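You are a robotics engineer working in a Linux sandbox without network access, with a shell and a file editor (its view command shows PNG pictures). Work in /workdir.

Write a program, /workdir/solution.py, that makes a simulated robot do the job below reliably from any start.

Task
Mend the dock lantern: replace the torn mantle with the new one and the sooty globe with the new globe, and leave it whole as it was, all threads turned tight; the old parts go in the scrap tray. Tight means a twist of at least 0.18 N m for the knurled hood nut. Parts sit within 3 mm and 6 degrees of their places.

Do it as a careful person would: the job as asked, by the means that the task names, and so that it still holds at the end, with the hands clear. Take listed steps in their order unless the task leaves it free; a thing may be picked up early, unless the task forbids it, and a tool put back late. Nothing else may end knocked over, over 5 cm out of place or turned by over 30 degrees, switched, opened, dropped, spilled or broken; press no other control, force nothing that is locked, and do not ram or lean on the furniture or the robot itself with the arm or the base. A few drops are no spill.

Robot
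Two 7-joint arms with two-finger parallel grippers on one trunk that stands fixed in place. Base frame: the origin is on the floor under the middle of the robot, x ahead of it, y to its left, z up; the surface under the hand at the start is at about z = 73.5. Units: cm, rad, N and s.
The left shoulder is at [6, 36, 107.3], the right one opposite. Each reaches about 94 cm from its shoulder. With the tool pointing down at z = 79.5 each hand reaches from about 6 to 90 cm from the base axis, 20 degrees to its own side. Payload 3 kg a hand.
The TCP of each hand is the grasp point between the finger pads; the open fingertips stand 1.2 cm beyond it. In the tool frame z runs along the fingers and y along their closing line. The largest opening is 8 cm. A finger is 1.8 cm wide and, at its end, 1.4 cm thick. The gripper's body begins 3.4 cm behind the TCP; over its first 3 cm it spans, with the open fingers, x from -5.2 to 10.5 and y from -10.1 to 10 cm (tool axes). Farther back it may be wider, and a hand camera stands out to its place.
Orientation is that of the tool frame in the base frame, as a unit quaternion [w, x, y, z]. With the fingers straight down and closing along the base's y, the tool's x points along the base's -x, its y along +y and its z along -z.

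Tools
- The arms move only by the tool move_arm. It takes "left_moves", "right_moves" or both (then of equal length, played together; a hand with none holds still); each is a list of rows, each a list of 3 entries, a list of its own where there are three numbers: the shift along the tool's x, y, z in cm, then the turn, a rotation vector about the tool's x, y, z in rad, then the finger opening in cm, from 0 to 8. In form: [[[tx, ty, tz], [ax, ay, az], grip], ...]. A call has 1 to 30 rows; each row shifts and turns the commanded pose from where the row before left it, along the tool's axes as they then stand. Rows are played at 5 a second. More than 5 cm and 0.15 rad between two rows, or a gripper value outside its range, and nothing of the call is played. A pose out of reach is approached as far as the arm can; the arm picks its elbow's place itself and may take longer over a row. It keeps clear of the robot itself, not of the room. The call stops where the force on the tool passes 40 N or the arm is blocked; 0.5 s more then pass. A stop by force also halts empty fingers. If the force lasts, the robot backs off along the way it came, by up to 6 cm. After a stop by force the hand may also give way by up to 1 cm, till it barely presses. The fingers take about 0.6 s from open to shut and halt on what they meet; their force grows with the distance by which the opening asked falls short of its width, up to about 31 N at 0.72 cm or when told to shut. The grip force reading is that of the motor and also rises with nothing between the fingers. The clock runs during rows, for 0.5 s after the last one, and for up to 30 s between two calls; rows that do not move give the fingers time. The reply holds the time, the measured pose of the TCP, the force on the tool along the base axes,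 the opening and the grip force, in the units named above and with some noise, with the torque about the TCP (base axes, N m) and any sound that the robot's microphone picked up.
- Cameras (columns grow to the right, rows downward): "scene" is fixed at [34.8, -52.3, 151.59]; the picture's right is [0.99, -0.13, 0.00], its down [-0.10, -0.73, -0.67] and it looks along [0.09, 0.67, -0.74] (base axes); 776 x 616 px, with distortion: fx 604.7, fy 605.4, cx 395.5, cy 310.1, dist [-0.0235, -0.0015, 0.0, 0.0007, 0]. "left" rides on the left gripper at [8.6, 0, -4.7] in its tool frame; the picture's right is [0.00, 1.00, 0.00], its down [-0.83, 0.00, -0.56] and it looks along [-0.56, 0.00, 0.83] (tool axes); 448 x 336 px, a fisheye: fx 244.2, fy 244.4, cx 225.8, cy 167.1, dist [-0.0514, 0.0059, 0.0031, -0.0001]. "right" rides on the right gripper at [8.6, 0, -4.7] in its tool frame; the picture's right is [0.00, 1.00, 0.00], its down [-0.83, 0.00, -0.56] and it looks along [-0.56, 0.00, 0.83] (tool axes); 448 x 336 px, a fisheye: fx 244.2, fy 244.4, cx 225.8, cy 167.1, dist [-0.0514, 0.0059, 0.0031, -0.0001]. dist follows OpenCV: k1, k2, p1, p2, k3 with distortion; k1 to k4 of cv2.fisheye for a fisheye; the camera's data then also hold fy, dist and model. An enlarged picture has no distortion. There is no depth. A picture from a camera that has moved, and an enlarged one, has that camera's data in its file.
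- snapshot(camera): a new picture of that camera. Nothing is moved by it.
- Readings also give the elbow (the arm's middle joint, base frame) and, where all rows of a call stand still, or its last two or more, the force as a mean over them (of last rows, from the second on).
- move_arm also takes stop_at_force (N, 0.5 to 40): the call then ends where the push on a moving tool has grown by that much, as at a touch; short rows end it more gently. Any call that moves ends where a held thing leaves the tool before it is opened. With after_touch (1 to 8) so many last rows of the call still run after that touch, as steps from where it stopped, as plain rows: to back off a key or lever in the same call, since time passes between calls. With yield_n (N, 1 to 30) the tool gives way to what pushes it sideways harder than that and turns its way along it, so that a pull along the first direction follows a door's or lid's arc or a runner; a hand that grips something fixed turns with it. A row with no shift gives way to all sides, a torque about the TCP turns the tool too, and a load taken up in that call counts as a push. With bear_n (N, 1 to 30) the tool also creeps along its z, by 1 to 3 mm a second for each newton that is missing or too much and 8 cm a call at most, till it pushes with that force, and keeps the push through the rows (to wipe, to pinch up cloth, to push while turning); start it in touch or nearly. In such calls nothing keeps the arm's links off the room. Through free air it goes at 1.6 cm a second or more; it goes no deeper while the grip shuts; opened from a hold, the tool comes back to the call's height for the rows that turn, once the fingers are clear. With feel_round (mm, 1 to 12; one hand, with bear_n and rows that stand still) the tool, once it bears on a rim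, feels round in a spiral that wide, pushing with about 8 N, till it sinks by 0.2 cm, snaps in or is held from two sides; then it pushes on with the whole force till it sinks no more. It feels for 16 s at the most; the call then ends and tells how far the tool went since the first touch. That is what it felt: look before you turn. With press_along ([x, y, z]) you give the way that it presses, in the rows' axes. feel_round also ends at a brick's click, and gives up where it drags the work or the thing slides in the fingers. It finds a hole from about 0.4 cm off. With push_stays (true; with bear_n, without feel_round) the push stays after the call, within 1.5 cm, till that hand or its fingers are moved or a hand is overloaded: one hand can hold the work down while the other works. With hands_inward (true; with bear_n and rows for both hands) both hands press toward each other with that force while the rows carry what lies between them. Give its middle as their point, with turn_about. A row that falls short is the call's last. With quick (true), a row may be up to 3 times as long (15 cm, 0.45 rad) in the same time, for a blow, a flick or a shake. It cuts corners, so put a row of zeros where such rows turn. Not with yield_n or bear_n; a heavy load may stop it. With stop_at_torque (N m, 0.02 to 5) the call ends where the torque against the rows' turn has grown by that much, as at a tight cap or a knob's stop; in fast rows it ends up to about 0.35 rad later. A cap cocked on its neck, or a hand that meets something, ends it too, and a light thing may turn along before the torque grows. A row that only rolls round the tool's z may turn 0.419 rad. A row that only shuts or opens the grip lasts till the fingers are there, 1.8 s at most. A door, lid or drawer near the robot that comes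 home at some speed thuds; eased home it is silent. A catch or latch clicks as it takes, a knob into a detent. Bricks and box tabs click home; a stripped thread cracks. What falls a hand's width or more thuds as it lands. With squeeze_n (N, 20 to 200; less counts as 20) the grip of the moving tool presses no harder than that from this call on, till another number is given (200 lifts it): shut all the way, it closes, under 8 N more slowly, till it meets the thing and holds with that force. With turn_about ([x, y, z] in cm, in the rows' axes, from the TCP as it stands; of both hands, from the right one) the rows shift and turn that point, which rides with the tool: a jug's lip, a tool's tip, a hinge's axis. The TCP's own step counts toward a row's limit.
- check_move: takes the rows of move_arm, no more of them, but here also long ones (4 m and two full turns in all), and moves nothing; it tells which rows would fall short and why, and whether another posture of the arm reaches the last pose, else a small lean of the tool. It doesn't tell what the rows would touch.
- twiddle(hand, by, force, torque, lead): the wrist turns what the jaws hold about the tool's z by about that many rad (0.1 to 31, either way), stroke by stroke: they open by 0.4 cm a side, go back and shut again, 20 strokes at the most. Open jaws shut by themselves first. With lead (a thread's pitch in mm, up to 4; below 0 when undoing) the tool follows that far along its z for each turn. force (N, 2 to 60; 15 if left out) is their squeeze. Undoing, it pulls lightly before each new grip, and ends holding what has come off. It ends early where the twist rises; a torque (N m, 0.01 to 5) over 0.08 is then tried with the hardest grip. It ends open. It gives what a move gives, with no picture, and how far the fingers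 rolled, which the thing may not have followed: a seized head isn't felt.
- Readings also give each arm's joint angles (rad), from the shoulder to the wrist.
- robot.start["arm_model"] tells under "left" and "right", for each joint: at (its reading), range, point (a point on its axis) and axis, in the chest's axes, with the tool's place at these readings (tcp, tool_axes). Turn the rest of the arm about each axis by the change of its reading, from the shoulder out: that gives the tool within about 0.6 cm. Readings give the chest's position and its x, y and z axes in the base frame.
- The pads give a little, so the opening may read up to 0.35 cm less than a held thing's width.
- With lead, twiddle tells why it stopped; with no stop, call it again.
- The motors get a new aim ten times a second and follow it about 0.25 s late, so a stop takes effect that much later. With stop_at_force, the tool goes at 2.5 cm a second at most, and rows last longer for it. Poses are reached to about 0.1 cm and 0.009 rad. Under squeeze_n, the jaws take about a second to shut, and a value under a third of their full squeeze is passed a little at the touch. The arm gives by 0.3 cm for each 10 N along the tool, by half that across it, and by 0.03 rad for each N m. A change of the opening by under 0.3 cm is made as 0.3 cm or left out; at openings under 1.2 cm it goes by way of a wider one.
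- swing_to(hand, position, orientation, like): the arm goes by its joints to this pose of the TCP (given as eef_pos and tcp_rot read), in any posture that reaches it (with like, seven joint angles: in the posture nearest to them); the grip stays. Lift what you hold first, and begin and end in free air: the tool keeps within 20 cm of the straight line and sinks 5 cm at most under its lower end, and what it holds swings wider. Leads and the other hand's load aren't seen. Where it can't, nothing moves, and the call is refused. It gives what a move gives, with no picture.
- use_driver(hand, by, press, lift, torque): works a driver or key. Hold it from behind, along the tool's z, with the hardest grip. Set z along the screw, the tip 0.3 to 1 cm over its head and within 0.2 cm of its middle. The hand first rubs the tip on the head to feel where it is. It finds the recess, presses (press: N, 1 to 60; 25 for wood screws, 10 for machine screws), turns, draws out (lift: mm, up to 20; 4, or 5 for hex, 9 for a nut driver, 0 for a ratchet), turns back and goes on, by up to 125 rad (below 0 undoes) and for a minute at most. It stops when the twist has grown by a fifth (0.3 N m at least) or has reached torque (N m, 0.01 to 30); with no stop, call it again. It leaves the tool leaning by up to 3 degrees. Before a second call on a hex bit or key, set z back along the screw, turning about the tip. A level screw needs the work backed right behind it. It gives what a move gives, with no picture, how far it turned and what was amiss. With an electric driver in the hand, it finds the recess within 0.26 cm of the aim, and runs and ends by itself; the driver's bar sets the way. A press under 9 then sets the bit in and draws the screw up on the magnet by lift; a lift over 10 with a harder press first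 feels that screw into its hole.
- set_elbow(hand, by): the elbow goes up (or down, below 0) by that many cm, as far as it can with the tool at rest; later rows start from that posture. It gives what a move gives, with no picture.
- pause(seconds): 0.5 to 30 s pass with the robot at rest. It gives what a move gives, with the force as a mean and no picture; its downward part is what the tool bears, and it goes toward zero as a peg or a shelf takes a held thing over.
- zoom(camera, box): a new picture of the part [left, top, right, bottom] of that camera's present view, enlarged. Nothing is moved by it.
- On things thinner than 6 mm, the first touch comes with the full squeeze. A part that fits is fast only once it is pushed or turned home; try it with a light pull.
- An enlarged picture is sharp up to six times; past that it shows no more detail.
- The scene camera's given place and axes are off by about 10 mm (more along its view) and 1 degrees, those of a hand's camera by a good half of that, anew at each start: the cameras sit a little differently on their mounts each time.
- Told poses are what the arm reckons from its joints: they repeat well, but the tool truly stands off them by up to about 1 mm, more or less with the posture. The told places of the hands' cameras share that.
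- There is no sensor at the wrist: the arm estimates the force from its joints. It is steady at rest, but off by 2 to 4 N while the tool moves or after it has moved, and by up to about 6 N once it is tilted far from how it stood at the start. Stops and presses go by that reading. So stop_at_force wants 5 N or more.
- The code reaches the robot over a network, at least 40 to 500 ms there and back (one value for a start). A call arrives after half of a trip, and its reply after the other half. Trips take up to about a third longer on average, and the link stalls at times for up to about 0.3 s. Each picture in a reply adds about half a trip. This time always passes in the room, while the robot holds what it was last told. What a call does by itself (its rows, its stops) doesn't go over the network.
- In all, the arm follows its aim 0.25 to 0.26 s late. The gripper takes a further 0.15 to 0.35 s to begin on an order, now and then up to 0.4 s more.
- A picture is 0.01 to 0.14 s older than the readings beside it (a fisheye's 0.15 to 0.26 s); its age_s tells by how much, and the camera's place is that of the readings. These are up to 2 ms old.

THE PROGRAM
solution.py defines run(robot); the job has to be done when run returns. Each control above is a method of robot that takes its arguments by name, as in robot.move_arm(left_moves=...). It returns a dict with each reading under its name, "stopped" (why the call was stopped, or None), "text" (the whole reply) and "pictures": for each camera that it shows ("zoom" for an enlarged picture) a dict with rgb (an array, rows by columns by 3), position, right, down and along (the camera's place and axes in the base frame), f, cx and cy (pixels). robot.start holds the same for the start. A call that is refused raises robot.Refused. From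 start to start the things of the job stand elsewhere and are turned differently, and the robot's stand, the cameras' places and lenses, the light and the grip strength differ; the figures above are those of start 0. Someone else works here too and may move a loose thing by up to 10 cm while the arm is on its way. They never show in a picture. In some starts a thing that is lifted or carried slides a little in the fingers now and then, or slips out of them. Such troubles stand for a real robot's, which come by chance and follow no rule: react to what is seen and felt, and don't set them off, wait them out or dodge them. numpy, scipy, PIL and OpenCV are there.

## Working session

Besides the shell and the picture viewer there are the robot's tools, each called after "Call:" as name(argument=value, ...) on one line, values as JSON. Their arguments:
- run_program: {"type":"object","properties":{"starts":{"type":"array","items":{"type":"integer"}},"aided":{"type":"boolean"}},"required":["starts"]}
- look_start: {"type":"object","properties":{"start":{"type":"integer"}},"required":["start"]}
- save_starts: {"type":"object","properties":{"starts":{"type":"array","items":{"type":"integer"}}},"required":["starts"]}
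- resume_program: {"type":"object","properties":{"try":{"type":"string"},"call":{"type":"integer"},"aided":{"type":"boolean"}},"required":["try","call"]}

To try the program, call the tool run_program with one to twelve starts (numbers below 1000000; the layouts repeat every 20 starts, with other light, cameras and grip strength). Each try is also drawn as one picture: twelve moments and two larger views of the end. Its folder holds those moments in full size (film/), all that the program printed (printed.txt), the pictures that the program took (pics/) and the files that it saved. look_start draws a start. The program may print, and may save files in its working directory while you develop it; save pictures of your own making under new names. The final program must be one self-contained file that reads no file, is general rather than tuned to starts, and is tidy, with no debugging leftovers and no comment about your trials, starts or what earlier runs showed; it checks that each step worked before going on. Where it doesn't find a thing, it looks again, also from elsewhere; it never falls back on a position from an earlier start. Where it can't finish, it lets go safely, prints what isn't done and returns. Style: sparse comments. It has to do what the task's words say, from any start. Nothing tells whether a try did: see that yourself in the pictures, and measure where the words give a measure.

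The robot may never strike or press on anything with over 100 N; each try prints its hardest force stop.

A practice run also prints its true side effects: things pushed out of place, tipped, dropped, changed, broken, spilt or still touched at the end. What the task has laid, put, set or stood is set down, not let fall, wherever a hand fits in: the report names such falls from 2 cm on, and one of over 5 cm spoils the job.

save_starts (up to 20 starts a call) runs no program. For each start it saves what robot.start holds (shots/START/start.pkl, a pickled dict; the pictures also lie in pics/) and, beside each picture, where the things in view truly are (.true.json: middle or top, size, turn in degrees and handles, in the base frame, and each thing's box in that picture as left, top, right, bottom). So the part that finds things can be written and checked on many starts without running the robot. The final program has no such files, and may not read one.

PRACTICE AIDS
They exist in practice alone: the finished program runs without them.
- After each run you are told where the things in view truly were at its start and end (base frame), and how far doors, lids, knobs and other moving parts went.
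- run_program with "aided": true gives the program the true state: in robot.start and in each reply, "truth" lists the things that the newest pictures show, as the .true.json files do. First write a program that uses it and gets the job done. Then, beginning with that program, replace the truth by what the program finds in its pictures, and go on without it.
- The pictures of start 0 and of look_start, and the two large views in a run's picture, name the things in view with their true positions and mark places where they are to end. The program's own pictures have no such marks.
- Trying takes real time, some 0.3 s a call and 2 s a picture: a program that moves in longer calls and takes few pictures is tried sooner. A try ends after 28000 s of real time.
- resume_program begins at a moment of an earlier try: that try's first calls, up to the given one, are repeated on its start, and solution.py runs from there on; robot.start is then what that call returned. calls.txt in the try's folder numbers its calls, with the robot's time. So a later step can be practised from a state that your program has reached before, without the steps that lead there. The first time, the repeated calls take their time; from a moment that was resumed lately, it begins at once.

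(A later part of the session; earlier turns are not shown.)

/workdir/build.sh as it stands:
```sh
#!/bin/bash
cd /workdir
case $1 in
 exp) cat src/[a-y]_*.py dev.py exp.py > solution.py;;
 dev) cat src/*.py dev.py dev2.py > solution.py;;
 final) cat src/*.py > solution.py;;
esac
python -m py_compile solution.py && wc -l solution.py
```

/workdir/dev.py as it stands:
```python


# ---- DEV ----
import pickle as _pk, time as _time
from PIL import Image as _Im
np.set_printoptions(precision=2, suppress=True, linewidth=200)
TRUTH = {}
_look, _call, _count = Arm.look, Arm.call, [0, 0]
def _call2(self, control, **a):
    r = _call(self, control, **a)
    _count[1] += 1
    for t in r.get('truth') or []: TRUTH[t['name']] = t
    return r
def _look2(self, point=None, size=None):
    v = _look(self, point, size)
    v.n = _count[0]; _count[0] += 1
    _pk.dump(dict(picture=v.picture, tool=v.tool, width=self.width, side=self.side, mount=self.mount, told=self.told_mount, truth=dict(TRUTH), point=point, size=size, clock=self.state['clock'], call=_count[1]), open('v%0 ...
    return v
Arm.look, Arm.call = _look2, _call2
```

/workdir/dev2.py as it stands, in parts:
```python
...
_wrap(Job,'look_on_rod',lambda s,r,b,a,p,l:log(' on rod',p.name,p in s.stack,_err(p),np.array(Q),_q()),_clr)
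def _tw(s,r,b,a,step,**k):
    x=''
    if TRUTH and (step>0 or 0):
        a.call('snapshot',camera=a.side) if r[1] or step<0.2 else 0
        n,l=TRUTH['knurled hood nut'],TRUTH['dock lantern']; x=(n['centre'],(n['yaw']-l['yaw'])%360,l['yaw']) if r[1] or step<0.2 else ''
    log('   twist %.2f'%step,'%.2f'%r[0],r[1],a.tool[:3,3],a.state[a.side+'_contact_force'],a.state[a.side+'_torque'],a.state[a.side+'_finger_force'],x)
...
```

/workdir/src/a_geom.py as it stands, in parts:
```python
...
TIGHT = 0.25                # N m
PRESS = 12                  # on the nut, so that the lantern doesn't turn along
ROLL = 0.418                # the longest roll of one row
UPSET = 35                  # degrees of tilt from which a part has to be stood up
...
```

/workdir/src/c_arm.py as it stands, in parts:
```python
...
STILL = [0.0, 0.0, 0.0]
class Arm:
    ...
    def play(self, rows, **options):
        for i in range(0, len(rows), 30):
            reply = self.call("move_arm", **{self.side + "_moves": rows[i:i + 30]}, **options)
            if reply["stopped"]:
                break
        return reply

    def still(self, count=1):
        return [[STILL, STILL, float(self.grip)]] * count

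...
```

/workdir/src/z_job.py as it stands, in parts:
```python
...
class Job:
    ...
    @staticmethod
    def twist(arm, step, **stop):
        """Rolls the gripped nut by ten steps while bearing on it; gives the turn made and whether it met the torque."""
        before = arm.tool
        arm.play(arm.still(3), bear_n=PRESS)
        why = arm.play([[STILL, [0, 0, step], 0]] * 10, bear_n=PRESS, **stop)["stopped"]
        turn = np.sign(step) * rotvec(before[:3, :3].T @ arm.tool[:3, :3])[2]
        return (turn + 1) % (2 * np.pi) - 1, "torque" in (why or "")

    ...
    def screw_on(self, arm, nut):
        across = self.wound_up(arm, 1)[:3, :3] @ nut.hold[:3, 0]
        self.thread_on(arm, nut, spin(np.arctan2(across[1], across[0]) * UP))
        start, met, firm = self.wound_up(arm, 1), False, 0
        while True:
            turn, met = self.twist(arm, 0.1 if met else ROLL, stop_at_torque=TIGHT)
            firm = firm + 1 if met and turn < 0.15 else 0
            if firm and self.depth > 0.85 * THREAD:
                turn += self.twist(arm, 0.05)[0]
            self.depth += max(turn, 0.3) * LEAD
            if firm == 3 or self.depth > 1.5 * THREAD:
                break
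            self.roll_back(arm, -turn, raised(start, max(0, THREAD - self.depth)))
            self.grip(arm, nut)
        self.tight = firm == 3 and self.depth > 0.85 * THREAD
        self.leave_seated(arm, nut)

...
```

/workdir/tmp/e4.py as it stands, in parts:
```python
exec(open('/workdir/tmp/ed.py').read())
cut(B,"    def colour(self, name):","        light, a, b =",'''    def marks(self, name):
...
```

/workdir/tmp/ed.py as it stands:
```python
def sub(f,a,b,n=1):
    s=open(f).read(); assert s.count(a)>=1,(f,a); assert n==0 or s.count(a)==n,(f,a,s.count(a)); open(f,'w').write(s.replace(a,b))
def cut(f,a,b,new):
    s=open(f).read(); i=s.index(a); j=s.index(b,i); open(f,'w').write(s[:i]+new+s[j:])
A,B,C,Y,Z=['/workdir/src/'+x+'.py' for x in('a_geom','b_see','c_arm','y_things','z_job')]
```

```bash
cd /workdir && cat > tmp/e1.py <<'EOF'
exec(open('tmp/ed.py').read())
sub(A,'''PRESS = 12                  # on the nut, so that the lantern doesn't turn along
''','''PRESS, FIRM_PRESS = 12, 19  # on the nut, so that the lantern doesn't turn along
KNURL = 0.5                 # the roll within which the fingers bite on the knurl
''')
sub(Z,'''    def twist(arm, step, **stop):''','''    def twist(arm, step, press=PRESS, **stop):''')
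sub(Z,'''        arm.play(arm.still(3), bear_n=PRESS)
        why = arm.play([[STILL, [0, 0, step], 0]] * 10, bear_n=PRESS, **stop)["stopped"]''','''        arm.play(arm.still(3), bear_n=press)
        why = arm.play([[STILL, [0, 0, step], 0]] * 10, bear_n=press, **stop)["stopped"]''')
sub(Z,'''met and turn < 0.15 else 0''','''met and turn < KNURL else 0''')
sub(Z,'''self.twist(arm, 0.05)[0]''','''self.twist(arm, KNURL / 9, FIRM_PRESS)[0]''')
EOF
python tmp/e1.py; sed -i 's/def _tw(s,r,b,a,step,\*\*k)/def _tw(s,r,b,a,step,*p,**k)/' dev2.py; sed -n '/def screw_on/,/leave_seated/p' src/z_job.py; ./build.sh dev
```

```text
    def screw_on(self, arm, nut):
        across = self.wound_up(arm, 1)[:3, :3] @ nut.hold[:3, 0]
        self.thread_on(arm, nut, spin(np.arctan2(across[1], across[0]) * UP))
        start, met, firm = self.wound_up(arm, 1), False, 0
        while True:
            turn, met = self.twist(arm, 0.1 if met else ROLL, stop_at_torque=TIGHT)
            firm = firm + 1 if met and turn < KNURL else 0
            if firm and self.depth > 0.85 * THREAD:
                turn += self.twist(arm, KNURL / 9, FIRM_PRESS)[0]
            self.depth += max(turn, 0.3) * LEAD
            if firm == 3 or self.depth > 1.5 * THREAD:
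                break
            self.roll_back(arm, -turn, raised(start, max(0, THREAD - self.depth)))
            self.grip(arm, nut)
        self.tight = firm == 3 and self.depth > 0.85 * THREAD
        self.leave_seated(arm, nut)
1565 solution.py
```

```bash
cd /workdir && ls && cat build.sh && wc -l src/*.py && cat src/z_job.py
```

```text
__pycache__
build.sh
dev.py
dev2.py
exp.py
kin.py
lib0.py
lib1.py
mkresume.py
pics
runs
shots
solution.py
src
start0
tmp
#!/bin/bash
cd /workdir
case $1 in
 exp) cat src/[a-y]_*.py dev.py exp.py > solution.py;;
 dev) cat src/*.py dev.py dev2.py > solution.py;;
 final) cat src/*.py > solution.py;;
esac
python -m py_compile solution.py && wc -l solution.py
  198 src/a_geom.py
  238 src/b_see.py
  263 src/c_arm.py
  145 src/y_things.py
  635 src/z_job.py
 1479 total


# ---- the job ----

class Job:
    def __init__(self, robot):
        state = dict(robot.start)
        self.robot = robot
        self.right, self.left = Arm(robot, "right", state), Arm(robot, "left", state)
        self.nut = Part("hood nut", NUT, "busy", 21.1, 1.3, (0, 0, 1.6), (0,), (2.7, 4.2), (0, 90, 180))
        self.hood = Part("hood", HOOD, "red", 16.9, 1.5, (0, 0, 3.5), (0,), (4.7, 6.4), (0, 180))
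        self.head = Part("burner head", HEAD, "busy", 15.7, 6.7, (0, 0, 2.25), (40, 46), (3.0, 3.7), (0, 58, 90, 180))
        self.old_mantle, self.new_mantle = mantle("torn mantle", "grey"), mantle("new mantle", "white")
        self.old_globe, self.new_globe = globe("sooty globe"), globe("new globe")
        self.stack = [self.old_mantle, self.old_globe, self.head, self.hood, self.nut]
        self.parts = self.stack + [self.new_mantle, self.new_globe]
        self.cap = Turned(*HOOD.lifted(self.hood.seat), *NUT.lifted(self.nut.seat))
        self.lantern = Thing("lantern", BODY)
        self.tray, self.board = Thing("scrap tray", TRAY, "grey"), Thing("spares board", BOARD, "grey")
        self.leaflet = Thing("leaflet", LEAFLET, "grey")
        self.things = [self.lantern, self.tray, self.board, self.leaflet] + self.parts
        self.depth, self.tight = THREAD, False  # of the nut on its thread

    # the room as known

    def known(self, *but):
        return [t for t in self.things if t.pose is not None and t.hold is None and t not in but]

    def cloud(self, *but):
        return cKDTree(np.vstack([np.zeros((1, 3))] + [t.points() for t in self.known(*but)]))

    def set_lantern(self, T):
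        self.lantern.pose = T
        for part in self.stack:
            part.pose = raised(T, part.seat)

    def floor(self, place):
        for thing, half, top in ((self.tray, (10, 7.5), TRAY_FLOOR), (self.board, (10, 6), BOARD_TOP)):
            if thing.pose is not None and np.all(np.abs(apply(inverse(thing.pose), place)[:2]) < half):
                return TABLE + top
        return TABLE

    def within(self, places):
        """How far places lie inside the area that the things of the job span, with the table behind the tray."""
        foot = self.lantern.pose[:2, 3]
        marks = [t.points()[:, :2] for t in (self.tray, self.board, self.leaflet) if t.pose is not None]
        marks += [foot, foot + [8, 25], self.tray.points()[:, :2] + [28, 0]]
        hull = cv2.convexHull(np.vstack(marks).astype(np.float32))
        return np.array([cv2.pointPolygonTest(hull, (float(p[0]), float(p[1])), True) for p in places])

    def on_lantern(self, part):
        return apart(part.pose, self.lantern.pose) < 5 and part.pose[2, 3] > TABLE + 8

    def off_lantern(self, part):
        return not self.on_lantern(part)

    def in_tray(self, part):
        return (part.pose is not None and self.floor(part.middle) == TABLE + TRAY_FLOOR
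                and part.points()[:, 2].min() < TABLE + 1.3)

    def seated(self, part):
        return part in self.stack

    def rank(self, arm, options, cloud, grip, load=(), ways=((0, 5), (0, 11)), bonus=0.0):
        """Index and score of the tool poses that will do, those with most room for the joints and the hand first.
        The hand also has to fit at each of the `ways` from there."""
        targets = np.array(options)
        q, room = arm.postures(targets)
        gap = arm.clearance(targets, q, cloud, grip, load, landing=True)
        for way in ways:
            others = np.array([backed(T, *way) for T in options])
            q, more = arm.solve(others, q, 12)
            room = np.minimum(room, more)
            gap = np.minimum(gap, arm.clearance(others, q, cloud, 8, landing=True))
        ease = np.minimum(1, [room / 0.6, gap / 3])
        score = ease.min(0) + 0.3 * ease.sum(0) - 0.05 * np.abs(q - arm.joints).max(1) - 0.2 * abs(q[:, 2]) + bonus
        for T in arm.missed:
            score -= 0.5 * ((norm(targets[:, :2, 3] - T[:2, 3], axis=1) < 6) & (targets[:, :3, 1] @ T[:3, 1] > 0.75))
        return [(i, score[i]) for i in np.argsort(-score) if room[i] > 0.1 and gap[i] > 0.15]

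    def go_and_watch(self, arm, point, distance, leans=(30,)):
        """Brings the camera over a point, if that can be done, rather from within the things than from outside."""
        cloud = self.cloud()
        for more in (0, 8, 16):
            options = [arm.watching(point, distance + more, aim(h, lean)) for h in range(0, 360, 20) for lean in leans]
            outside = np.minimum(0, self.within([apply(T, -10 * UP) for T in options]) + MARGIN)
            ranks = self.rank(arm, options, cloud, 8, ways=((0, -2.5), (0, 5)), bonus=0.05 * outside)
            if ranks:
                arm.travel(options[ranks[0][0]], cloud)
                return True
        return False

    def withdraw(self, arm):
        arm.travel(pose((42, 46 * arm.sign, TABLE + 42), aim(180)), self.cloud())

    # finding things

    def survey(self):
        """Finds the lantern and the furniture of the job from high up."""
        sides = {self.leaflet: (38, 3, 0), self.tray: (8, -28, 0), self.board: (10, 27, 0)}
        for x, y in ((40, 20), (55, 15), (33, 35), (55, 35)):
            for arm in (self.left, self.right):
                arm.travel(pose((x, y * arm.sign + 6, TABLE + 45), aim(180, 8)), self.cloud())
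            views = [self.right.look(), self.left.look()]
            if self.lantern.pose is None:
                T, good = best_of(f for v in views for f in sight(v, self.cap, [pose((48, 0, TABLE))], 40, "red"))
                if good < 0.5:
                    continue
                self.set_lantern(pose([*T[:2, 3], TABLE]))
            for thing, side in sides.items():
                if thing.pose is None:
                    for view in views:
                        for other in self.known():
                            view.ignore(other.shape, other.pose)
                    guesses = thing.guesses(self.lantern.pose[:3, 3] + side)
                    T, good = best_of(f for v in views for f in sight(v, thing.shape, guesses, 24, thing.mark))
                    if good > 0.68:
                        thing.pose = raised(T, TABLE - T[2, 3])
            if all(thing.pose is not None for thing in sides):
                return
        if self.tray.pose is None:
            raise Trouble("the lantern or the scrap tray was not found")

    def calibrate(self, arm):
        """Measures how the hand's camera sits, and where the lantern is, from five views of the hood."""
        for _ in range(3):
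            foot, views = self.lantern.pose[:3, 3], []
            bearing = arm.bearing(foot)
            for turn, lean, height in ((225, 0, 37), (330, 0, 30), (115, 0, 30), (90, 48, 38), (90, 48, 29)):
                arm.travel(pose(foot + height * UP, aim(bearing - arm.sign * turn, lean)), self.cloud())
                if not views:
                    T, good = best_of(sight(arm.look(), self.cap, [self.lantern.pose], 14, "red"))
                    if good > 0.5:
                        foot = np.r_[T[:2, 3], TABLE]
                        self.set_lantern(pose(foot))
                views.append(arm.look(foot + 19.5 * UP, 16))
            T, good = line_up(arm, views, self.cap, pose(foot))
            if good > 0.55:
                self.set_lantern(T)
                return
            arm.mount = arm.told_mount
        raise Trouble(f"the {arm.side} camera could not be lined up on the lantern")

    def hiders(self, but=None):
        """The outlines of all that is not glass on the lantern."""
        return BODY.outlines + [o for p in self.stack if p is not but and p.shape is not GLOBE
                                for o in p.shape.lifted(p.seat)]

    def measure_lantern(self, arm, held=None):
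        """Measures the lantern's place anew from where the hand is, in the end by its rod."""
        shape = Turned(*BODY.outlines, *[o for p in self.stack for o in p.shape.lifted(p.seat)])
        for size, reach in ((15, 1.2), (None, 13)):
            view = arm.look(apply(self.lantern.pose, 17 * UP), size) if size else arm.look()
            if held and held.shape is not GLOBE:
                view.ignore(held.shape, view.tool @ held.hold)
            guesses = [self.lantern.pose] + search(view, shape, [self.lantern.pose], reach, 0.25, 2)
            T, good = best_of(fit([view], shape, T, [1, 1, 0, 0, 0, 0], 0.2) for T in guesses)
            if good > 0.4:
                if self.nut not in self.stack:
                    rod = Turned(*ROD.outlines, among=self.hiders())
                    by_rod, good = fit([view], rod, T, [0.2, 0.2, 0, 0, 0, 0], 0.1)
                    T = by_rod if good > 0.5 else T
                moved = apart(T, self.lantern.pose)
                self.set_lantern(T)
                if moved > 1.5:
                    raise Trouble("the lantern has been moved")
                return
        raise Trouble("the lantern is not seen where it was")

    def measure_tray(self, arm, part):
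        for shift in ((0, 0), (-8, 0), (6, -8)):
            self.go_and_watch(arm, self.tray.middle + [*shift, 0], 40)
            view = arm.look()
            if part.hold is not None:
                view.ignore(part.shape, view.tool @ part.hold)
            T, good = best_of(sight(view, TRAY, self.tray.guesses(self.tray.middle), 14, self.tray.mark))
            if good > 0.65:
                T = raised(T, TABLE - T[2, 3])
                for other in self.parts:
                    if other is not part and apart(T, self.tray.pose) > 2 and self.in_tray(other):
                        other.pose = shifted(other.pose, T[:3, 3] - self.tray.pose[:3, 3])
                self.tray.pose = T
                return
        raise Trouble("the scrap tray is not seen where it was")

    def inspect(self, arm, part, guess):
        """A close look at a loose part near a guessed pose; gives its pose, or None if it isn't there."""
        middle = apply(guess, part.shape.middle)
        view = arm.look(middle, part.span)
        T, good = part.recognise(view, guess, self.floor(middle))
        if good < 0.55 or weakest(view, part.shape, T) < 0.28:
            return None
        part.last_seen = apply(T, part.shape.middle)
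        return T

    def candidates(self, view, part, centre):
        """Where a wide view may show a loose part, the likeliest first."""
        for thing in self.known(self.tray, self.board):
            view.ignore(thing.shape, thing.pose)
        seen = [(T, good, weakest(view, part.shape, T))
                for T, good in sight(view, part.shape, part.guesses(centre), 22, part.mark, 1.0, 12)]
        return [T for T, good, worst in sorted(seen, key=lambda s: -s[1] - s[2])
                if good > 0.4 and worst > 0.15 and self.within([T[:3, 3]]) > -MARGIN]

    def find(self, arm, part, place):
        """Looks for a loose part round a place, then farther off, and checks each likely spot from close by."""
        part.pose, tried = None, []
        for shift in ((0, 0), (0, 16), (0, -16), (14, 0), (-10, 0), (8, 30), (8, -30)):
            centre = np.array([place[0] + shift[0], place[1] + shift[1], TABLE + 2])
            if (any(shift) and self.within([centre]) < -MARGIN) or not self.go_and_watch(arm, centre, 40):
                continue
            for T in self.candidates(arm.look(centre, 50), part, centre)[:3]:
                middle = apply(T, part.shape.middle)
                if sum(norm(middle - other) < 2 for other in tried) < 2:
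                    tried.append(middle)
                    if self.go_and_watch(arm, middle, 17 + 2 * part.shape.radius, leans=(15, 50)):
                        part.pose = self.inspect(arm, part, T)
                        if part.pose is not None:
                            return
                        arm.missed.append(arm.tool)
        raise Lost(f"the {part.name} was not found")

    def look_on_rod(self, arm, part, least):
        """Looks for a part on the rod. Sets its pose, and counts it to the lantern where it sits in its place."""
        shape = Turned(*part.shape.lifted(part.seat), among=self.hiders(part))
        middle = apply(self.lantern.pose, shape.middle)
        view = arm.look(middle, part.span + 2)
        fits = [fit([view], shape, raised(self.lantern.pose, rise), [0.3, 0.3, 0.3, 0.03, 0.03, 0], 0.2)
                for rise in (0, 0.6, part.entry)]
        T, good = best_of(fits + [(fits[0][0], fits[0][1] + 0.05)])
        off = apply(T, shape.middle) - middle
        self.stack = [p for p in self.stack if p is not part]
        part.pose = T @ pose(part.seat * UP) if good > least else None
        if good > least and norm(off[:2]) < 0.3 and abs(off[2]) < (0.25 if part is self.nut else 0.4) and tilt(T) < 5:
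            self.stack.append(part)
            self.set_lantern(self.lantern.pose)

    def locate(self, arm, part):
        """Finds a part that got away: on the rod or on the table."""
        if norm(part.last_seen[:2] - self.lantern.pose[:2, 3]) < 5:
            self.go_and_watch(arm, apply(self.lantern.pose, (part.seat + 2) * UP), 21, leans=(0,))
            self.look_on_rod(arm, part, 0.6)
        if part.pose is None:
            self.find(arm, part, part.last_seen)

    # taking parts

    def plan_grasp(self, arm, part):
        """The tool pose that takes a part best, or None, and its score."""
        cloud = self.cloud(part, *([self.lantern, *self.stack] if self.on_lantern(part) else []))
        options, bonus = part.grasps(self.floor(part.middle))
        ranks = self.rank(arm, options, cloud, part.opening + 0.4, bonus=bonus) if options else []
        return (options[ranks[0][0]], ranks[0][1]) if ranks else (None, -np.inf)

    def taker(self, arm, part):
        """The arm that is to take a part: the other one if only that gets at it."""
        for hand in (arm, self.left if arm is self.right else self.right):
            if part in self.stack or self.plan_grasp(hand, part)[0] is not None:
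                return hand
        return arm

    def over(self, part, grasp):
        """The tool pose over a grasp from which the hand looks and comes down."""
        clear = self.lantern.pose[2, 3] + ROD_TOP + 3.5 - grasp[2, 3] if self.on_lantern(part) else 0
        return raised(grasp, max(clear, 6))

    def follow_part(self, arm, part, grasp, within):
        """Looks at the part anew and gives the grasp that goes with its pose, unless that has changed much."""
        before = part.pose
        if part in self.stack:
< truncated lines 302-362 >
...    slack = [0.15, 0.15, 0.15, 0.005, 0.015, 0]
        fits = [fit([view], part.shape, view.tool @ part.hold, slack, 0.12)]
        for drop, angle in grid((0, 0.4, 0.8), (0, -0.2, 0.2)):
            swung = raised(view.tool @ pose(R=spin([0, angle, 0])) @ part.hold, -drop)
            T, good = fit([view], part.shape, swung, np.multiply(slack, [1, 1, 1.5, 1, 4 if angle else 1, 0]), 0.25)
            fits.append((T, good - (0.12 if angle else 0.05)))
        T, good = best_of(fits)
        if good > 0.35:
            part.hold = inverse(view.tool) @ T
            arm.load = apply(part.hold, part.shape.surface())

    def let_go(self, arm, part):
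        part.pose = arm.tool @ part.hold
        part.last_seen, part.hold, arm.load = part.middle, None, np.zeros((0, 3))
        arm.set_grip(part.opening, squeeze_n=200)

    # putting parts

    def releases(self, arm, part, places, cloud, slants=None, **ways):
        """Poses for the held part at the places, as upright as it can be, those that suit the arm best first."""
        bearings = np.radians(range(0, 360, 10 if len(places) < 3 else 20))
        for slant in slants or part.stances(part.hold):
            options = [part.resting(place, place[2], slant, bearing) for place in places for bearing in bearings]
            bonus = -0.3 * (np.arange(len(options)) // len(bearings)) / len(places)
            tools = [T @ inverse(part.hold) for T in options]
            ranks = self.rank(arm, tools, cloud, part.opening, arm.load, bonus=bonus, **ways)
            if ranks:
                return [options[i] for i, _ in ranks]
        raise Trouble(f"there is no room to put the {part.name}")

    def free_spots(self, arm, part):
        """Places on the bare table, between the things that stand on it, the roomiest and nearest first."""
        standing, foot = self.known(part, *self.stack), self.lantern.pose[:2, 3]
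        spots = foot + grid(np.arange(-20, 50, 1.5), np.arange(-50, 45, 1.5))
        inside = self.within(spots)
        room = cKDTree(np.vstack([t.points()[:, :2] for t in standing])).query(spots)[0] - part.shape.radius
        off = spots - foot
        worth = np.minimum(room, 8) - 0.12 * norm(off, axis=1) - 0.4 * np.maximum(0, -arm.sign * off[:, 1])
        chosen = []
        for i in np.argsort(-worth):
            spot = np.r_[spots[i], TABLE]
            if (len(chosen) < 14 and inside[i] > 0.5 * part.shape.radius and room[i] > 1.5
                    and self.floor(spot) == TABLE and all(norm(spot - other) > 4.5 for other in chosen)):
                chosen.append(spot)
        if not chosen:
            raise Trouble(f"there is no free place for the {part.name}")
        return chosen

    def lower(self, arm, part, goal):
        """Sets the held part down at a pose and looks at where it stands."""
        arm.travel(raised(goal, 3) @ inverse(part.hold), self.cloud())
        self.check_hold(arm, part)
        tool = goal @ inverse(part.hold)
        arm.go(raised(tool, 1.8))
        touched = arm.line(raised(tool, -1.2), 0.25, stop_at_force=5)
        if not touched or arm.tool[2, 3] > tool[2, 3] + 1.0 or not self.between_fingers(arm, part):
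            raise Trouble(f"the {part.name} did not touch down where it should")
        self.let_go(arm, part)
        arm.go(raised(arm.tool, 6), 1.5)
        arm.set_grip(8)
        part.pose = self.inspect(arm, part, part.pose)

    def park(self, arm, part, taker=None):
        """Sets the held part on a free spot where it can be taken well afterwards."""
        taker, later, tried = taker or arm, copy(part), []
        for goal in self.releases(arm, part, self.free_spots(taker, part), self.cloud()):
            later.pose = part.settled(goal)
            if all(norm((later.pose - part.settled(other))[:3, 2:]) > 0.5 for other, _ in tried):
                tried.append((goal, self.plan_grasp(taker, later)[1] - 0.01 * len(tried)))
                if tried[-1][1] > 0.7 or len(tried) == 30:
                    break
        self.lower(arm, part, best_of(tried)[0])

    def scrap(self, arm, part):
        self.measure_tray(arm, part)
        ends = apply(self.tray.pose, [(x, 0, TRAY_FLOOR) for x in (-4.3, 4.3)])
        for other in self.parts:
            if other is not part and self.in_tray(other):
                ends = [max(ends, key=lambda end: norm(end - other.middle))]
        self.lower(arm, part, self.releases(arm, part, ends, self.cloud())[0])
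        self.measure_tray(arm, part)

    def thread_on(self, arm, part, R=None):
        """Lowers the held part, with axes R, over the rod as far as it goes."""
        clear = ROD_TOP + 2.5 - part.seat
        if R is None:
            seat, cloud = apply(self.lantern.pose, part.seat * UP), self.cloud(self.lantern, *self.stack)
            ways = ((0, 5), (0, clear + 1), (6.5, clear))
            R = self.releases(arm, part, [seat], cloud, [0], ways=ways)[0][:3, :3]

        def tool_at(rise):
            return pose(self.lantern.pose[:3, 3] + (part.seat + rise) * UP, R) @ inverse(part.hold)

        def left():
            return arm.tool[2, 3] - tool_at(0)[2, 3]

        arm.travel(backed(tool_at(clear), 6.5, 0), self.cloud())
        self.check_hold(arm, part)
        if not part.held_well():
            raise Trouble(f"the {part.name} has swung in the fingers")
        self.measure_lantern(arm, part)
        arm.go(tool_at(clear))
        arm.settle(tool_at(clear), 0.06)
        if not arm.line(tool_at(part.entry + 0.5), 0.5, stop_at_force=7):
            arm.settle(tool_at(part.entry + 0.5), 0.025)
        down = arm.tool[:3, :3].T @ -UP
        wriggle = [[STILL, (turn * down).tolist(), 0] for turn in (0, 0, 0.1, 0.1, -0.1, -0.1, -0.1, -0.1, 0.1, 0.1)]
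        feel = dict(bear_n=5, feel_round=3)
        for rows, how in ((None, None), (wriggle, dict(bear_n=8)), (arm.still(5), feel), (arm.still(5), feel)):
            if rows:
                arm.play(rows, press_along=down.tolist(), **how)
            arm.line(raised(arm.tool, -left() - 0.6), 0.3, stop_at_force=6)
            if not self.between_fingers(arm, part):
                raise Trouble(f"the {part.name} slipped out")
            if left() < (THREAD + 0.25 if part is self.nut else 0.8 if rows else 0.35):
                return
        raise Trouble(f"the {part.name} did not go down the rod")

    def leave_seated(self, arm, part):
        """Lets go, backs off and checks in a picture that the part sits in its place."""
        self.let_go(arm, part)
        arm.go(self.over(part, arm.tool), 1.5)
        arm.set_grip(8)
        if part is self.nut:
            self.measure_lantern(arm)
        self.look_on_rod(arm, part, 0.35)
        if part not in self.stack:
            raise Trouble(f"the {part.name} does not sit in its place")

    def fit_on(self, arm, part):
        self.thread_on(arm, part)
        self.leave_seated(arm, part)

    # the nut

    def wound_up(self, arm, way):
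        """The tool pose that grips the seated nut, with the wrist rolled to where a stroke begins."""
        heading = arm.bearing(self.lantern.pose[:3, 3]) - arm.sign * 225 + way * 120
        return pose(apply(self.lantern.pose, self.nut.seat * UP + self.nut.spot), aim(heading))

    @staticmethod
    def twist(arm, step, press=PRESS, **stop):
        """Rolls the gripped nut by ten steps while bearing on it; gives the turn made and whether it met the torque."""
        before = arm.tool
        arm.play(arm.still(3), bear_n=press)
        why = arm.play([[STILL, [0, 0, step], 0]] * 10, bear_n=press, **stop)["stopped"]
        turn = np.sign(step) * rotvec(before[:3, :3].T @ arm.tool[:3, :3])[2]
        return (turn + 1) % (2 * np.pi) - 1, "torque" in (why or "")

    @staticmethod
    def roll_back(arm, back, to):
        """Opens the fingers round the nut and rolls them back for the next stroke."""
        count, arm.grip = int(abs(back) / ROLL) + 1, 3.8
        arm.play(arm.still() + [[[0, 0, -0.4], STILL, arm.grip]] + [[STILL, [0, 0, back / count], arm.grip]] * count)
        arm.settle(to, 0.07)

    def unscrew(self, arm, nut):
        arm.grip = 8
        arm.travel(raised(self.wound_up(arm, -1), 6.5), self.cloud())
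        self.measure_lantern(arm)
        start, self.depth = raised(self.wound_up(arm, -1), THREAD), min(self.depth, THREAD)
        arm.grip = nut.opening
        arm.go(raised(start, 2.5))
        if arm.line(raised(start, -self.depth), 0.5, stop_at_force=8):
            raise Trouble("the hand met something over the nut")
        arm.settle(raised(start, -self.depth))
        while self.depth > 0.2:
            self.grip(arm, nut)
            turn, _ = self.twist(arm, -ROLL)
            self.depth -= max(turn, 1) * LEAD
            self.roll_back(arm, turn, raised(start, -self.depth))
        arm.play([[STILL, [0, 0, -ROLL], arm.grip]] * 3)
        for _ in range(5):
            reply = arm.call("twiddle", hand=arm.side, by=-15, force=25, lead=-20 * np.pi * LEAD)
            if "come off" in (reply["stopped"] or ""):
                self.depth, nut.pose = 0, pose(arm.tool[:3, 3] - nut.spot)
                self.stack = [p for p in self.stack if p is not nut]
                self.grip(arm, nut)
                return
        raise Trouble("the nut does not come off")

    def screw_on(self, arm, nut):
        across = self.wound_up(arm, 1)[:3, :3] @ nut.hold[:3, 0]
        self.thread_on(arm, nut, spin(np.arctan2(across[1], across[0]) * UP))
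        start, met, firm = self.wound_up(arm, 1), False, 0
        while True:
            turn, met = self.twist(arm, 0.1 if met else ROLL, stop_at_torque=TIGHT)
            firm = firm + 1 if met and turn < KNURL else 0
            if firm and self.depth > 0.85 * THREAD:
                turn += self.twist(arm, KNURL / 9, FIRM_PRESS)[0]
            self.depth += max(turn, 0.3) * LEAD
            if firm == 3 or self.depth > 1.5 * THREAD:
                break
            self.roll_back(arm, -turn, raised(start, max(0, THREAD - self.depth)))
            self.grip(arm, nut)
        self.tight = firm == 3 and self.depth > 0.85 * THREAD
        self.leave_seated(arm, nut)

    # the whole

    def recover(self, arm, part):
        """After a step that failed: takes stock of the part and gets the hand into free air."""
        def rise():
            return arm.line(raised(arm.tool, max(0, TABLE + 33 - arm.tool[2, 3])), 0.5, stop_at_force=10)

        arm.missed.append(arm.tool)
        if part.hold is not None:
            arm.play(arm.still(3))
            if self.between_fingers(arm, part) and not rise():
                return
            self.let_go(arm, part)
            part.pose = None
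        elif arm.width < 7:
            arm.set_grip(min(8, max(part.opening, arm.width + 0.6 * (arm.grip == 0))), squeeze_n=200)
        rise()

    def move(self, arm, part, put, done):
        """Takes a part and puts it somewhere, till it is seen to be there. A part that lay, or that would not go
        on, is first stood on the table and taken anew."""
        anew, hand, searches = False, arm, 0
        for _ in range(14):
            try:
                if part.hold is None:
                    if part.pose is None:
                        self.locate(hand, part)
                    taker = arm if done(part) else self.taker(arm, part)
                    if taker is not hand:
                        self.withdraw(hand)
                        hand = taker
                    if done(part):
                        return
                    self.take(hand, part)
                    anew = done == self.seated and not (tilt(part.pose) < UPSET and part.held_well())
                if anew or hand is not arm:
                    self.park(hand, part, arm)
                else:
                    put(arm, part)
            except Trouble as trouble:
                searches += isinstance(trouble, Lost)
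                if searches == 3:
                    raise
                print(f"Trying again, as {trouble}.")
                self.recover(hand, part)
                anew = anew or done == self.seated
        raise Trouble(f"the {part.name} could not be moved")

    def prepare(self):
        self.survey()
        self.withdraw(self.right)
        self.calibrate(self.left)
        place = self.lantern.pose[:3, 3] + [10, 27, 0] if self.board.pose is None else self.board.middle
        for part in (self.new_globe, self.new_mantle):
            self.find(self.left, part, place)
        self.withdraw(self.left)
        self.calibrate(self.right)

    def finish(self):
        self.withdraw(self.right)
        if not self.tight:
            raise Trouble("the nut did not take the full twist")

    def give_up(self):
        """Sets down what is held and clears the hands away, as far as that can be done."""
        for arm in (self.right, self.left):
            try:
                for part in self.parts:
                    if part.hold is not None and len(arm.load):
                        self.park(arm, part)
                self.withdraw(arm)
            except (Trouble, self.robot.Refused) as trouble:
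                print(f"The {arm.side} hand stays where it is, as {trouble}.")

    def steps(self):
        right, left = self.right, self.left
        off, away, on = (self.park, self.off_lantern), (self.scrap, self.in_tray), (self.fit_on, self.seated)
        return [("finding the things", self.prepare),
                ("taking the nut off", self.move, right, self.nut, *off),
                ("taking the hood off", self.move, right, self.hood, *off),
                ("taking the burner head off", self.move, right, self.head, *off),
                ("scrapping the sooty globe", self.move, right, self.old_globe, *away),
                ("scrapping the torn mantle", self.move, right, self.old_mantle, *away),
                ("clearing the right hand away", self.withdraw, right),
                ("fitting the new mantle", self.move, left, self.new_mantle, *on),
                ("fitting the new globe", self.move, left, self.new_globe, *on),
                ("clearing the left hand away", self.withdraw, left),
                ("putting the burner head back", self.move, right, self.head, *on),
                ("putting the hood back", self.move, right, self.hood, *on),
                ("screwing the nut on", self.move, right, self.nut, self.screw_on, self.seated),
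                ("making sure that the nut is tight", self.finish)]

    def work(self, steps):
        for i, (_, step, *arguments) in enumerate(steps):
            try:
                self.right.missed, self.left.missed = [], []
                step(*arguments)
            except (Trouble, self.robot.Refused) as trouble:
                print(f"Stopped, as {trouble}. Not done: {'; '.join(name for name, *_ in steps[i:])}.")
                self.give_up()
                return
        print("The lantern is mended.")


def run(robot):
    job = Job(robot)
    job.work(job.steps())
```

```bash
cd /workdir && ./build.sh dev && sed -n 295,368p src/z_job.py && cat src/c_arm.py
```

```text
1565 solution.py
        arm.settle(shifted(grasp, way), 0.05)
        arm.line(grasp, 0.5, stop_at_force=8)
        if norm(arm.tool[:3, 3] - grasp[:3, 3]) > 0.45:
            raise Trouble(f"the fingers met something at the {part.name}")
        if not arm.state["stopped"]:
            arm.settle(grasp, 0.04)
        self.grip(arm, part)

    def grip(self, arm, part):
        arm.set_grip(0, squeeze_n=part.squeeze)
        if not self.between_fingers(arm, part):
            raise Trouble(f"the fingers missed the {part.name}")

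    @staticmethod
    def between_fingers(arm, part):
        return max(0.15, min(part.width, part.shape.height) - 0.5) < arm.width < part.width + 0.5

    def take(self, arm, part):
        """Takes a part and lifts it clear of where it was."""
        if part is self.nut and self.depth:
            self.unscrew(arm, part)
        else:
            self.close_on(arm, part)
        part.hold = part.held(arm.tool)
        arm.load = apply(part.hold, part.shape.surface())
        rise = self.lantern.pose[2, 3] + ROD_TOP + 1.5 - part.pose[2, 3] if self.on_lantern(part) else 5
        self.stack = [p for p in self.stack if p is not part]
        if arm.line(raised(arm.tool, rise), 0.5, stop_at_force=10):
            raise Trouble(f"the {part.name} did not come up in the fingers")
        self.check_hold(arm, part)

    def check_hold(self, arm, part):
        """Makes sure that the part is still held, and measures how it sits in the fingers."""
        if not self.between_fingers(arm, part):
            raise Trouble(f"the {part.name} slipped out")
        view = arm.look(apply(arm.tool @ part.hold, part.shape.middle), part.span)
        slack = [0.15, 0.15, 0.15, 0.005, 0.015, 0]
        fits = [fit([view], part.shape, view.tool @ part.hold, slack, 0.12)]
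        for drop, angle in grid((0, 0.4, 0.8), (0, -0.2, 0.2)):
            swung = raised(view.tool @ pose(R=spin([0, angle, 0])) @ part.hold, -drop)
            T, good = fit([view], part.shape, swung, np.multiply(slack, [1, 1, 1.5, 1, 4 if angle else 1, 0]), 0.25)
            fits.append((T, good - (0.12 if angle else 0.05)))
        T, good = best_of(fits)
        if good > 0.35:
            part.hold = inverse(view.tool) @ T
            arm.load = apply(part.hold, part.shape.surface())

    def let_go(self, arm, part):
        part.pose = arm.tool @ part.hold
        part.last_seen, part.hold, arm.load = part.middle, None, np.zeros((0, 3))
        arm.set_grip(part.opening, squeeze_n=200)

    # putting parts

    def releases(self, arm, part, places, cloud, slants=None, **ways):
        """Poses for the held part at the places, as upright as it can be, those that suit the arm best first."""
        bearings = np.radians(range(0, 360, 10 if len(places) < 3 else 20))
        for slant in slants or part.stances(part.hold):
            options = [part.resting(place, place[2], slant, bearing) for place in places for bearing in bearings]
            bonus = -0.3 * (np.arange(len(options)) // len(bearings)) / len(places)
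            tools = [T @ inverse(part.hold) for T in options]
            ranks = self.rank(arm, tools, cloud, part.opening, arm.load, bonus=bonus, **ways)
            if ranks:
                return [options[i] for i, _ in ranks]
        raise Trouble(f"there is no room to put the {part.name}")

    def free_spots(self, arm, part):
        """Places on the bare table, between the things that stand on it, the roomiest and nearest first."""
        standing, foot = self.known(part, *self.stack), self.lantern.pose[:2, 3]
        spots = foot + grid(np.arange(-20, 50, 1.5), np.arange(-50, 45, 1.5))
        inside = self.within(spots)
        room = cKDTree(np.vstack([t.points()[:, :2] for t in standing])).query(spots)[0] - part.shape.radius
        off = spots - foot
        worth = np.minimum(room, 8) - 0.12 * norm(off, axis=1) - 0.4 * np.maximum(0, -arm.sign * off[:, 1])


# ---- moving ----

class Trouble(Exception):
    """A step did not work out."""


class Lost(Trouble):
    """A part is nowhere to be seen."""


# Spheres that cover the hand: tool x, y, z and radius.
HAND = np.array([(0, y, z, r) for y in np.linspace(-8.4, 8.4, 9) for z, r in ((-5.3, 2.2), (-8.5, 3.0))]
                + [(-3.8, 0, -5.9, 1.9), (-3.8, 0, -7.8, 1.9), (9.6, 0, -6.7, 2.1), (7, 0, -8, 1.2), (4.5, 0, -9, 1.2),
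                   (0, 0, -14, 5.2), (0, 6.5, -14, 3.2), (0, -6.5, -14, 3.2), (0, 0, -20, 6.0), (0, 0, -26, 6.5)])
STILL = [0.0, 0.0, 0.0]


class Arm:
    def __init__(self, robot, side, state):
        self.robot, self.side, self.state = robot, side, state
        self.sign = 1 if side == "left" else -1
        model = robot.start["arm_model"][side]
        chest = pose(state["chest position"], np.array(state["chest axes"]).T)
        self.zero, self.limits = np.array(model["at"]), np.array(model["range"]).T
        self.pivots, self.axes = apply(chest, model["point"]), unit(np.array(model["axis"]) @ chest[:3, :3].T)
        self.home = chest @ pose(model["tcp"], spin(rotvec(np.array(model["tool_axes"]).T)))
        camera = robot.start["pictures"][side]
        self.told_mount = inverse(self.home) @ pose(camera["position"], self.camera_axes(camera))
        self.mount = self.told_mount
        self.grip, self.load = 8.0, np.zeros((0, 3))
        self.missed = []  # tool poses at which something went wrong

    @staticmethod
    def camera_axes(picture):
        return spin(rotvec(np.c_[picture["right"], picture["down"], picture["along"]]))

    @property
    def tool(self):
        w, x, y, z = self.state[self.side + "_tcp_rot"]
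        return pose(self.state[self.side + "_eef_pos"], Rotation.from_quat([x, y, z, w]).as_matrix())

    @property
    def joints(self):
        return np.array(self.state[self.side + "_joint angles"])

    @property
    def width(self):
        return self.state[self.side + "_width"]

    def bearing(self, point):
        """The direction of a point from the shoulder, in degrees."""
        return np.degrees(np.arctan2(*(point - self.pivots[0])[1::-1]))

    def call(self, control, **arguments):
        reply = getattr(self.robot, control)(**arguments)
        self.state.update(reply)
        return reply

    # kinematics, for many postures at once

    def forward(self, q):
        R, t = np.tile(np.eye(3), (len(q), 1, 1)), np.zeros((len(q), 3))
        pivots, axes = np.empty((2, len(q), 7, 3))
        for i in range(7):
            pivots[:, i], axes[:, i] = R @ self.pivots[i] + t, R @ self.axes[i]
            R = R @ spin(np.outer(q[:, i] - self.zero[i], self.axes[i]))
            t = pivots[:, i] - R @ self.pivots[i]
        return R @ self.home[:3, 3] + t, R @ self.home[:3, :3], pivots, axes

    def solve(self, targets, q, rounds=40):
        """Joint angles for tool poses, and the room to the joints' limits (below 0 where out of reach)."""
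        low, high = self.limits
        for i in range(rounds):
            place, R, pivots, axes = self.forward(q)
            error = np.c_[(targets[:, :3, 3] - place) / 40, rotvec(targets[:, :3, :3] @ R.swapaxes(1, 2))]
            J = np.concatenate([np.cross(axes, place[:, None] - pivots) / 40, axes], 2).swapaxes(1, 2)
            undo = J.swapaxes(1, 2) @ np.linalg.inv(J @ J.swapaxes(1, 2) + 1e-3 * np.eye(6))
            ease = np.maximum(0, 0.3 - (q - low)) - np.maximum(0, 0.3 - (high - q))
            ease[:, 2] -= 0.15 * q[:, 2]
            ease = ease[..., None] * (i < 0.6 * rounds)
            step = (undo @ (error[..., None] - J @ ease) + ease)[..., 0]
            q = np.clip(q + step / np.maximum(1, np.abs(step).max(1, keepdims=True) / 0.4), low, high)
        room = np.minimum(q - low, high - q).min(1)
        return q, np.where(norm(error, axis=1) < 5e-3, room, -1.0)

    def postures(self, targets):
        """The best of three wrist rolls for each tool pose."""
        bearing = np.arctan2(*(targets[:, 1::-1, 3] - self.pivots[0, 1::-1]).T) * self.axes[0, 2]
        seeds = np.array([[b, 0, 0, 2, 0, 1.2, roll] for b in bearing for roll in (-3, -0.8, 1.5)])
        q, room = self.solve(np.repeat(targets, 3, 0), seeds)
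        best = room.reshape(-1, 3).argmax(1) + 3 * np.arange(len(targets))
        return q[best], room[best]

    def clearance(self, targets, q, cloud, grip, load=(), landing=False):
        """The least gap from hand, forearm and load to the points in `cloud` and to the table, which fingers and
        load may touch when `landing`."""
        fingers = [(0, s * (grip / 2 + y), z, r) for s in (1, -1)
                   for y, z, r in ((0.7, 0.5, 0.9), (0.8, -0.6, 1.0), (1.7, -2.4, 1.2))]
        loose = np.vstack([fingers, np.pad(np.reshape(load, (-1, 3)), ((0, 0), (0, 1)))])
        spheres = np.vstack([loose, HAND])
        centres = spheres[:, :3] @ targets[:, :3, :3].swapaxes(1, 2) + targets[:, None, :3, 3]
        _, _, pivots, axes = self.forward(q)
        share = np.linspace(0, 1, 6)[:, None]
        forearm = pivots[:, 4, None] * (1 - share) + pivots[:, 3, None] * share
        centres = np.concatenate([centres, forearm, forearm[:, :3] + 6 * axes[:, 5, None]], 1)
        radii = np.r_[spheres[:, 3], [7.3] * 9]
        over_table = (centres[..., 2] - radii)[:, len(loose) * landing:].min(1) - TABLE + 0.5
        return np.minimum((cloud.query(centres, distance_upper_bound=14)[0] - radii).min(1), over_table)

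    # motion

    def play(self, rows, **options):
        for i in range(0, len(rows), 30):
            reply = self.call("move_arm", **{self.side + "_moves": rows[i:i + 30]}, **options)
            if reply["stopped"]:
                break
        return reply

    def still(self, count=1):
        return [[STILL, STILL, float(self.grip)]] * count

    def set_grip(self, opening, **options):
        self.grip = opening
        self.play(self.still(), **options)
        return self.width

    def follow(self, path, **options):
        """Plays a list of tool poses and lets the arm come to rest; tells whether it was stopped."""
        path = self.between(self.tool, path[0], 4.5) + path[1:]
        steps = [inverse(a) @ b for a, b in zip([self.tool] + path, path)]
        rows = [[s[:3, 3].tolist(), rotvec(s[:3, :3]).tolist(), float(self.grip)] for s in steps]
        return bool(self.play(rows + self.still(1), **options)["stopped"])

    @staticmethod
    def between(start, end, step):
        shift, turn = end[:3, 3] - start[:3, 3], rotvec(end[:3, :3] @ start[:3, :3].T)
        count = int(max(norm(shift) / step, norm(turn) / 0.14)) + 1
        return [pose(start[:3, 3] + shift * s, spin(turn * s) @ start[:3, :3]) for s in np.arange(1, count + 1) / count]

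    def line(self, target, step=3.5, **options):
        return self.follow(self.between(self.tool, target, step), **options)

    def go(self, target, step=3.5):
        if self.line(target, step):
            raise Trouble(f"the {self.side} arm was stopped: {self.state['stopped']}")

    def settle(self, target, within=0.03):
        for _ in range(4):
            now = self.tool
            shift, turn = target[:3, 3] - now[:3, 3], rotvec(target[:3, :3] @ now[:3, :3].T)
            if norm(shift) < within and norm(turn) < 0.006:
                break
            self.go(pose(now[:3, 3] + 0.85 * shift, spin(0.85 * turn) @ now[:3, :3]))

    @staticmethod
    def sweeps(start, end):
        """Paths between two poses, with the wrist rolled the short and the long way round."""
        leans = [rotvec(along(-T[:3, 2])) for T in (start, end)]
        rolls = [spin(lean).T @ T[:3, :3] for lean, T in zip(leans, (start, end))]
        short = rotvec(rolls[1] @ rolls[0].T)[2]
        shift, sway = end[:3, 3] - start[:3, 3], leans[1] - leans[0]
        for roll in (short, short - np.copysign(2 * np.pi, short)):
            count = int(max(norm(shift) / 3.5, (norm(sway) + abs(roll)) / 0.14)) + 1
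            yield [pose(start[:3, 3] + shift * s, spin(leans[0] + sway * s) @ spin(roll * s * UP) @ rolls[0])
                   for s in np.arange(1, count + 1) / count]

    def track(self, path, q):
        """The postures along a path from posture q, or None where it would run into a joint's limit."""
        postures = [q]
        for T in path:
            q, room = self.solve(T[None], postures[-1][None], 6)
            if room[0] < 0.03:
                return None
            postures.append(q[0])
        return np.array(postures[1:])

    def cross(self, target, cloud):
        """Goes up as far as needed and across, to a pose or over it; tells whether it got there."""
        start = self.tool
        for height in [TABLE, *np.arange(min(start[2, 3], target[2, 3]) + 3, TABLE + 46, 3)]:
            a, b = (raised(T, max(0, height - T[2, 3])) for T in (start, target))
            for path in self.sweeps(a, b):
                q = self.track(path, self.joints)
                if q is None or self.track([(b + target) / 2, target], q[-1]) is None:
                    continue
                gaps = self.clearance(np.array(path), q, cloud, self.grip, self.load)
                if gaps.min() > min(2.5, max(gaps[-1] - 0.2, 1.0)):
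                    if a[2, 3] > start[2, 3] + 0.1:
                        self.go(a)
                    if self.follow(path):
                        raise Trouble(f"the {self.side} arm was stopped: {self.state['stopped']}")
                    off = inverse(self.tool) @ b
                    return norm(off[:3, 3]) < 1 and norm(rotvec(off[:3, :3])) < 0.08
                break
        return False

    def hub(self, T):
        """An upright pose high over T, at an easy distance from the shoulder."""
        shoulder, level = self.pivots[0], along(-T[:3, 2]).T @ T[:3, :3]
        out = (T[:3, 3] - shoulder) * [1, 1, 0]
        place = shoulder + unit(out) * np.clip(norm(out), 52, 58)
        return pose([*place[:2], TABLE + 44], level)

    def swing(self, target):
        """Changes, high up, to the posture from which a pose is best reached."""
        q, hub = self.postures(target[None])[0], self.hub(target)
        for T in next(self.sweeps(target, hub)):
            q = self.solve(T[None], q, 6)[0]
        self.go(raised(self.tool, max(0, TABLE + 33 - self.tool[2, 3])))
        self.go(self.hub(self.tool))
        x, y, z, w = Rotation.from_matrix(hub[:3, :3]).as_quat().tolist()
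        try:
            self.call("swing_to", hand=self.side, position=hub[:3, 3].tolist(), orientation=[w, x, y, z],
                      like=q[0].tolist())
        except self.robot.Refused as refusal:
            raise Trouble(f"the {self.side} arm can't swing round: {refusal}")

    def raise_elbow(self):
        """The elbow sinks over many moves, and would bring the forearm down on the work."""
        shoulder, elbow, wrist = self.forward(self.joints[None])[2][0, 1::2]
        axis = unit(wrist - shoulder)
        out = elbow - shoulder - axis * ((elbow - shoulder) @ axis)
        sunk = norm(out) * norm(axis[:2]) - out[2]
        if sunk > 2:
            self.call("set_elbow", hand=self.side, by=float(sunk))

    def travel(self, target, cloud):
        """Goes to a pose in free air, keeping clear of the points in `cloud`."""
        there = self.cross(target, cloud)
        if not there:
            self.missed.append(target)
        shoulder_flipped = abs(self.joints[2]) > 1.7
        if not there or (shoulder_flipped and not len(self.load)):
            self.swing(target)
            if not self.cross(target, cloud):
                raise Trouble(f"the {self.side} arm found no way")
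        self.raise_elbow()
        if self.tool[2, 3] > target[2, 3] + 0.3:
            self.go(target)

    def look(self, point=None, size=None):
        """A picture: the whole view, or enlarged to `size` cm across at a point."""
        if point is None:
            picture = self.call("snapshot", camera=self.side)["pictures"][self.side]
        else:
            whole = self.robot.start["pictures"][self.side]
            local = apply(inverse(self.tool @ self.mount), point)
            angle = np.arctan2(norm(local[:2]), local[2])
            centre = whole["f"] * angle * (1 + whole["dist"][0] * angle ** 2) * unit(local[:2]) + [whole["cx"],
                                                                                                   whole["cy"]]
            half = np.clip(whole["f"] * np.arctan(size / 2 / norm(local)), 37, 160)
            last = np.array(whole["rgb"].shape[1::-1]) - 1
            centre = np.clip(centre, 20, last - 20)
            box = np.r_[np.maximum(centre - half, 0), np.minimum(centre + half, last)]
            picture = self.call("zoom", camera=self.side, box=[int(b) for b in box])["pictures"]["zoom"]
        tool = pose(self.tool[:3, 3], self.camera_axes(picture) @ self.told_mount[:3, :3].T)
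        return View(picture, tool, self.width, self)

    def watching(self, point, distance, R):
        """The tool pose, with axes R, that has a point in the middle of the camera's view."""
        return pose(point - R @ apply(self.mount, [0, -0.1 * distance, distance]), R)
```

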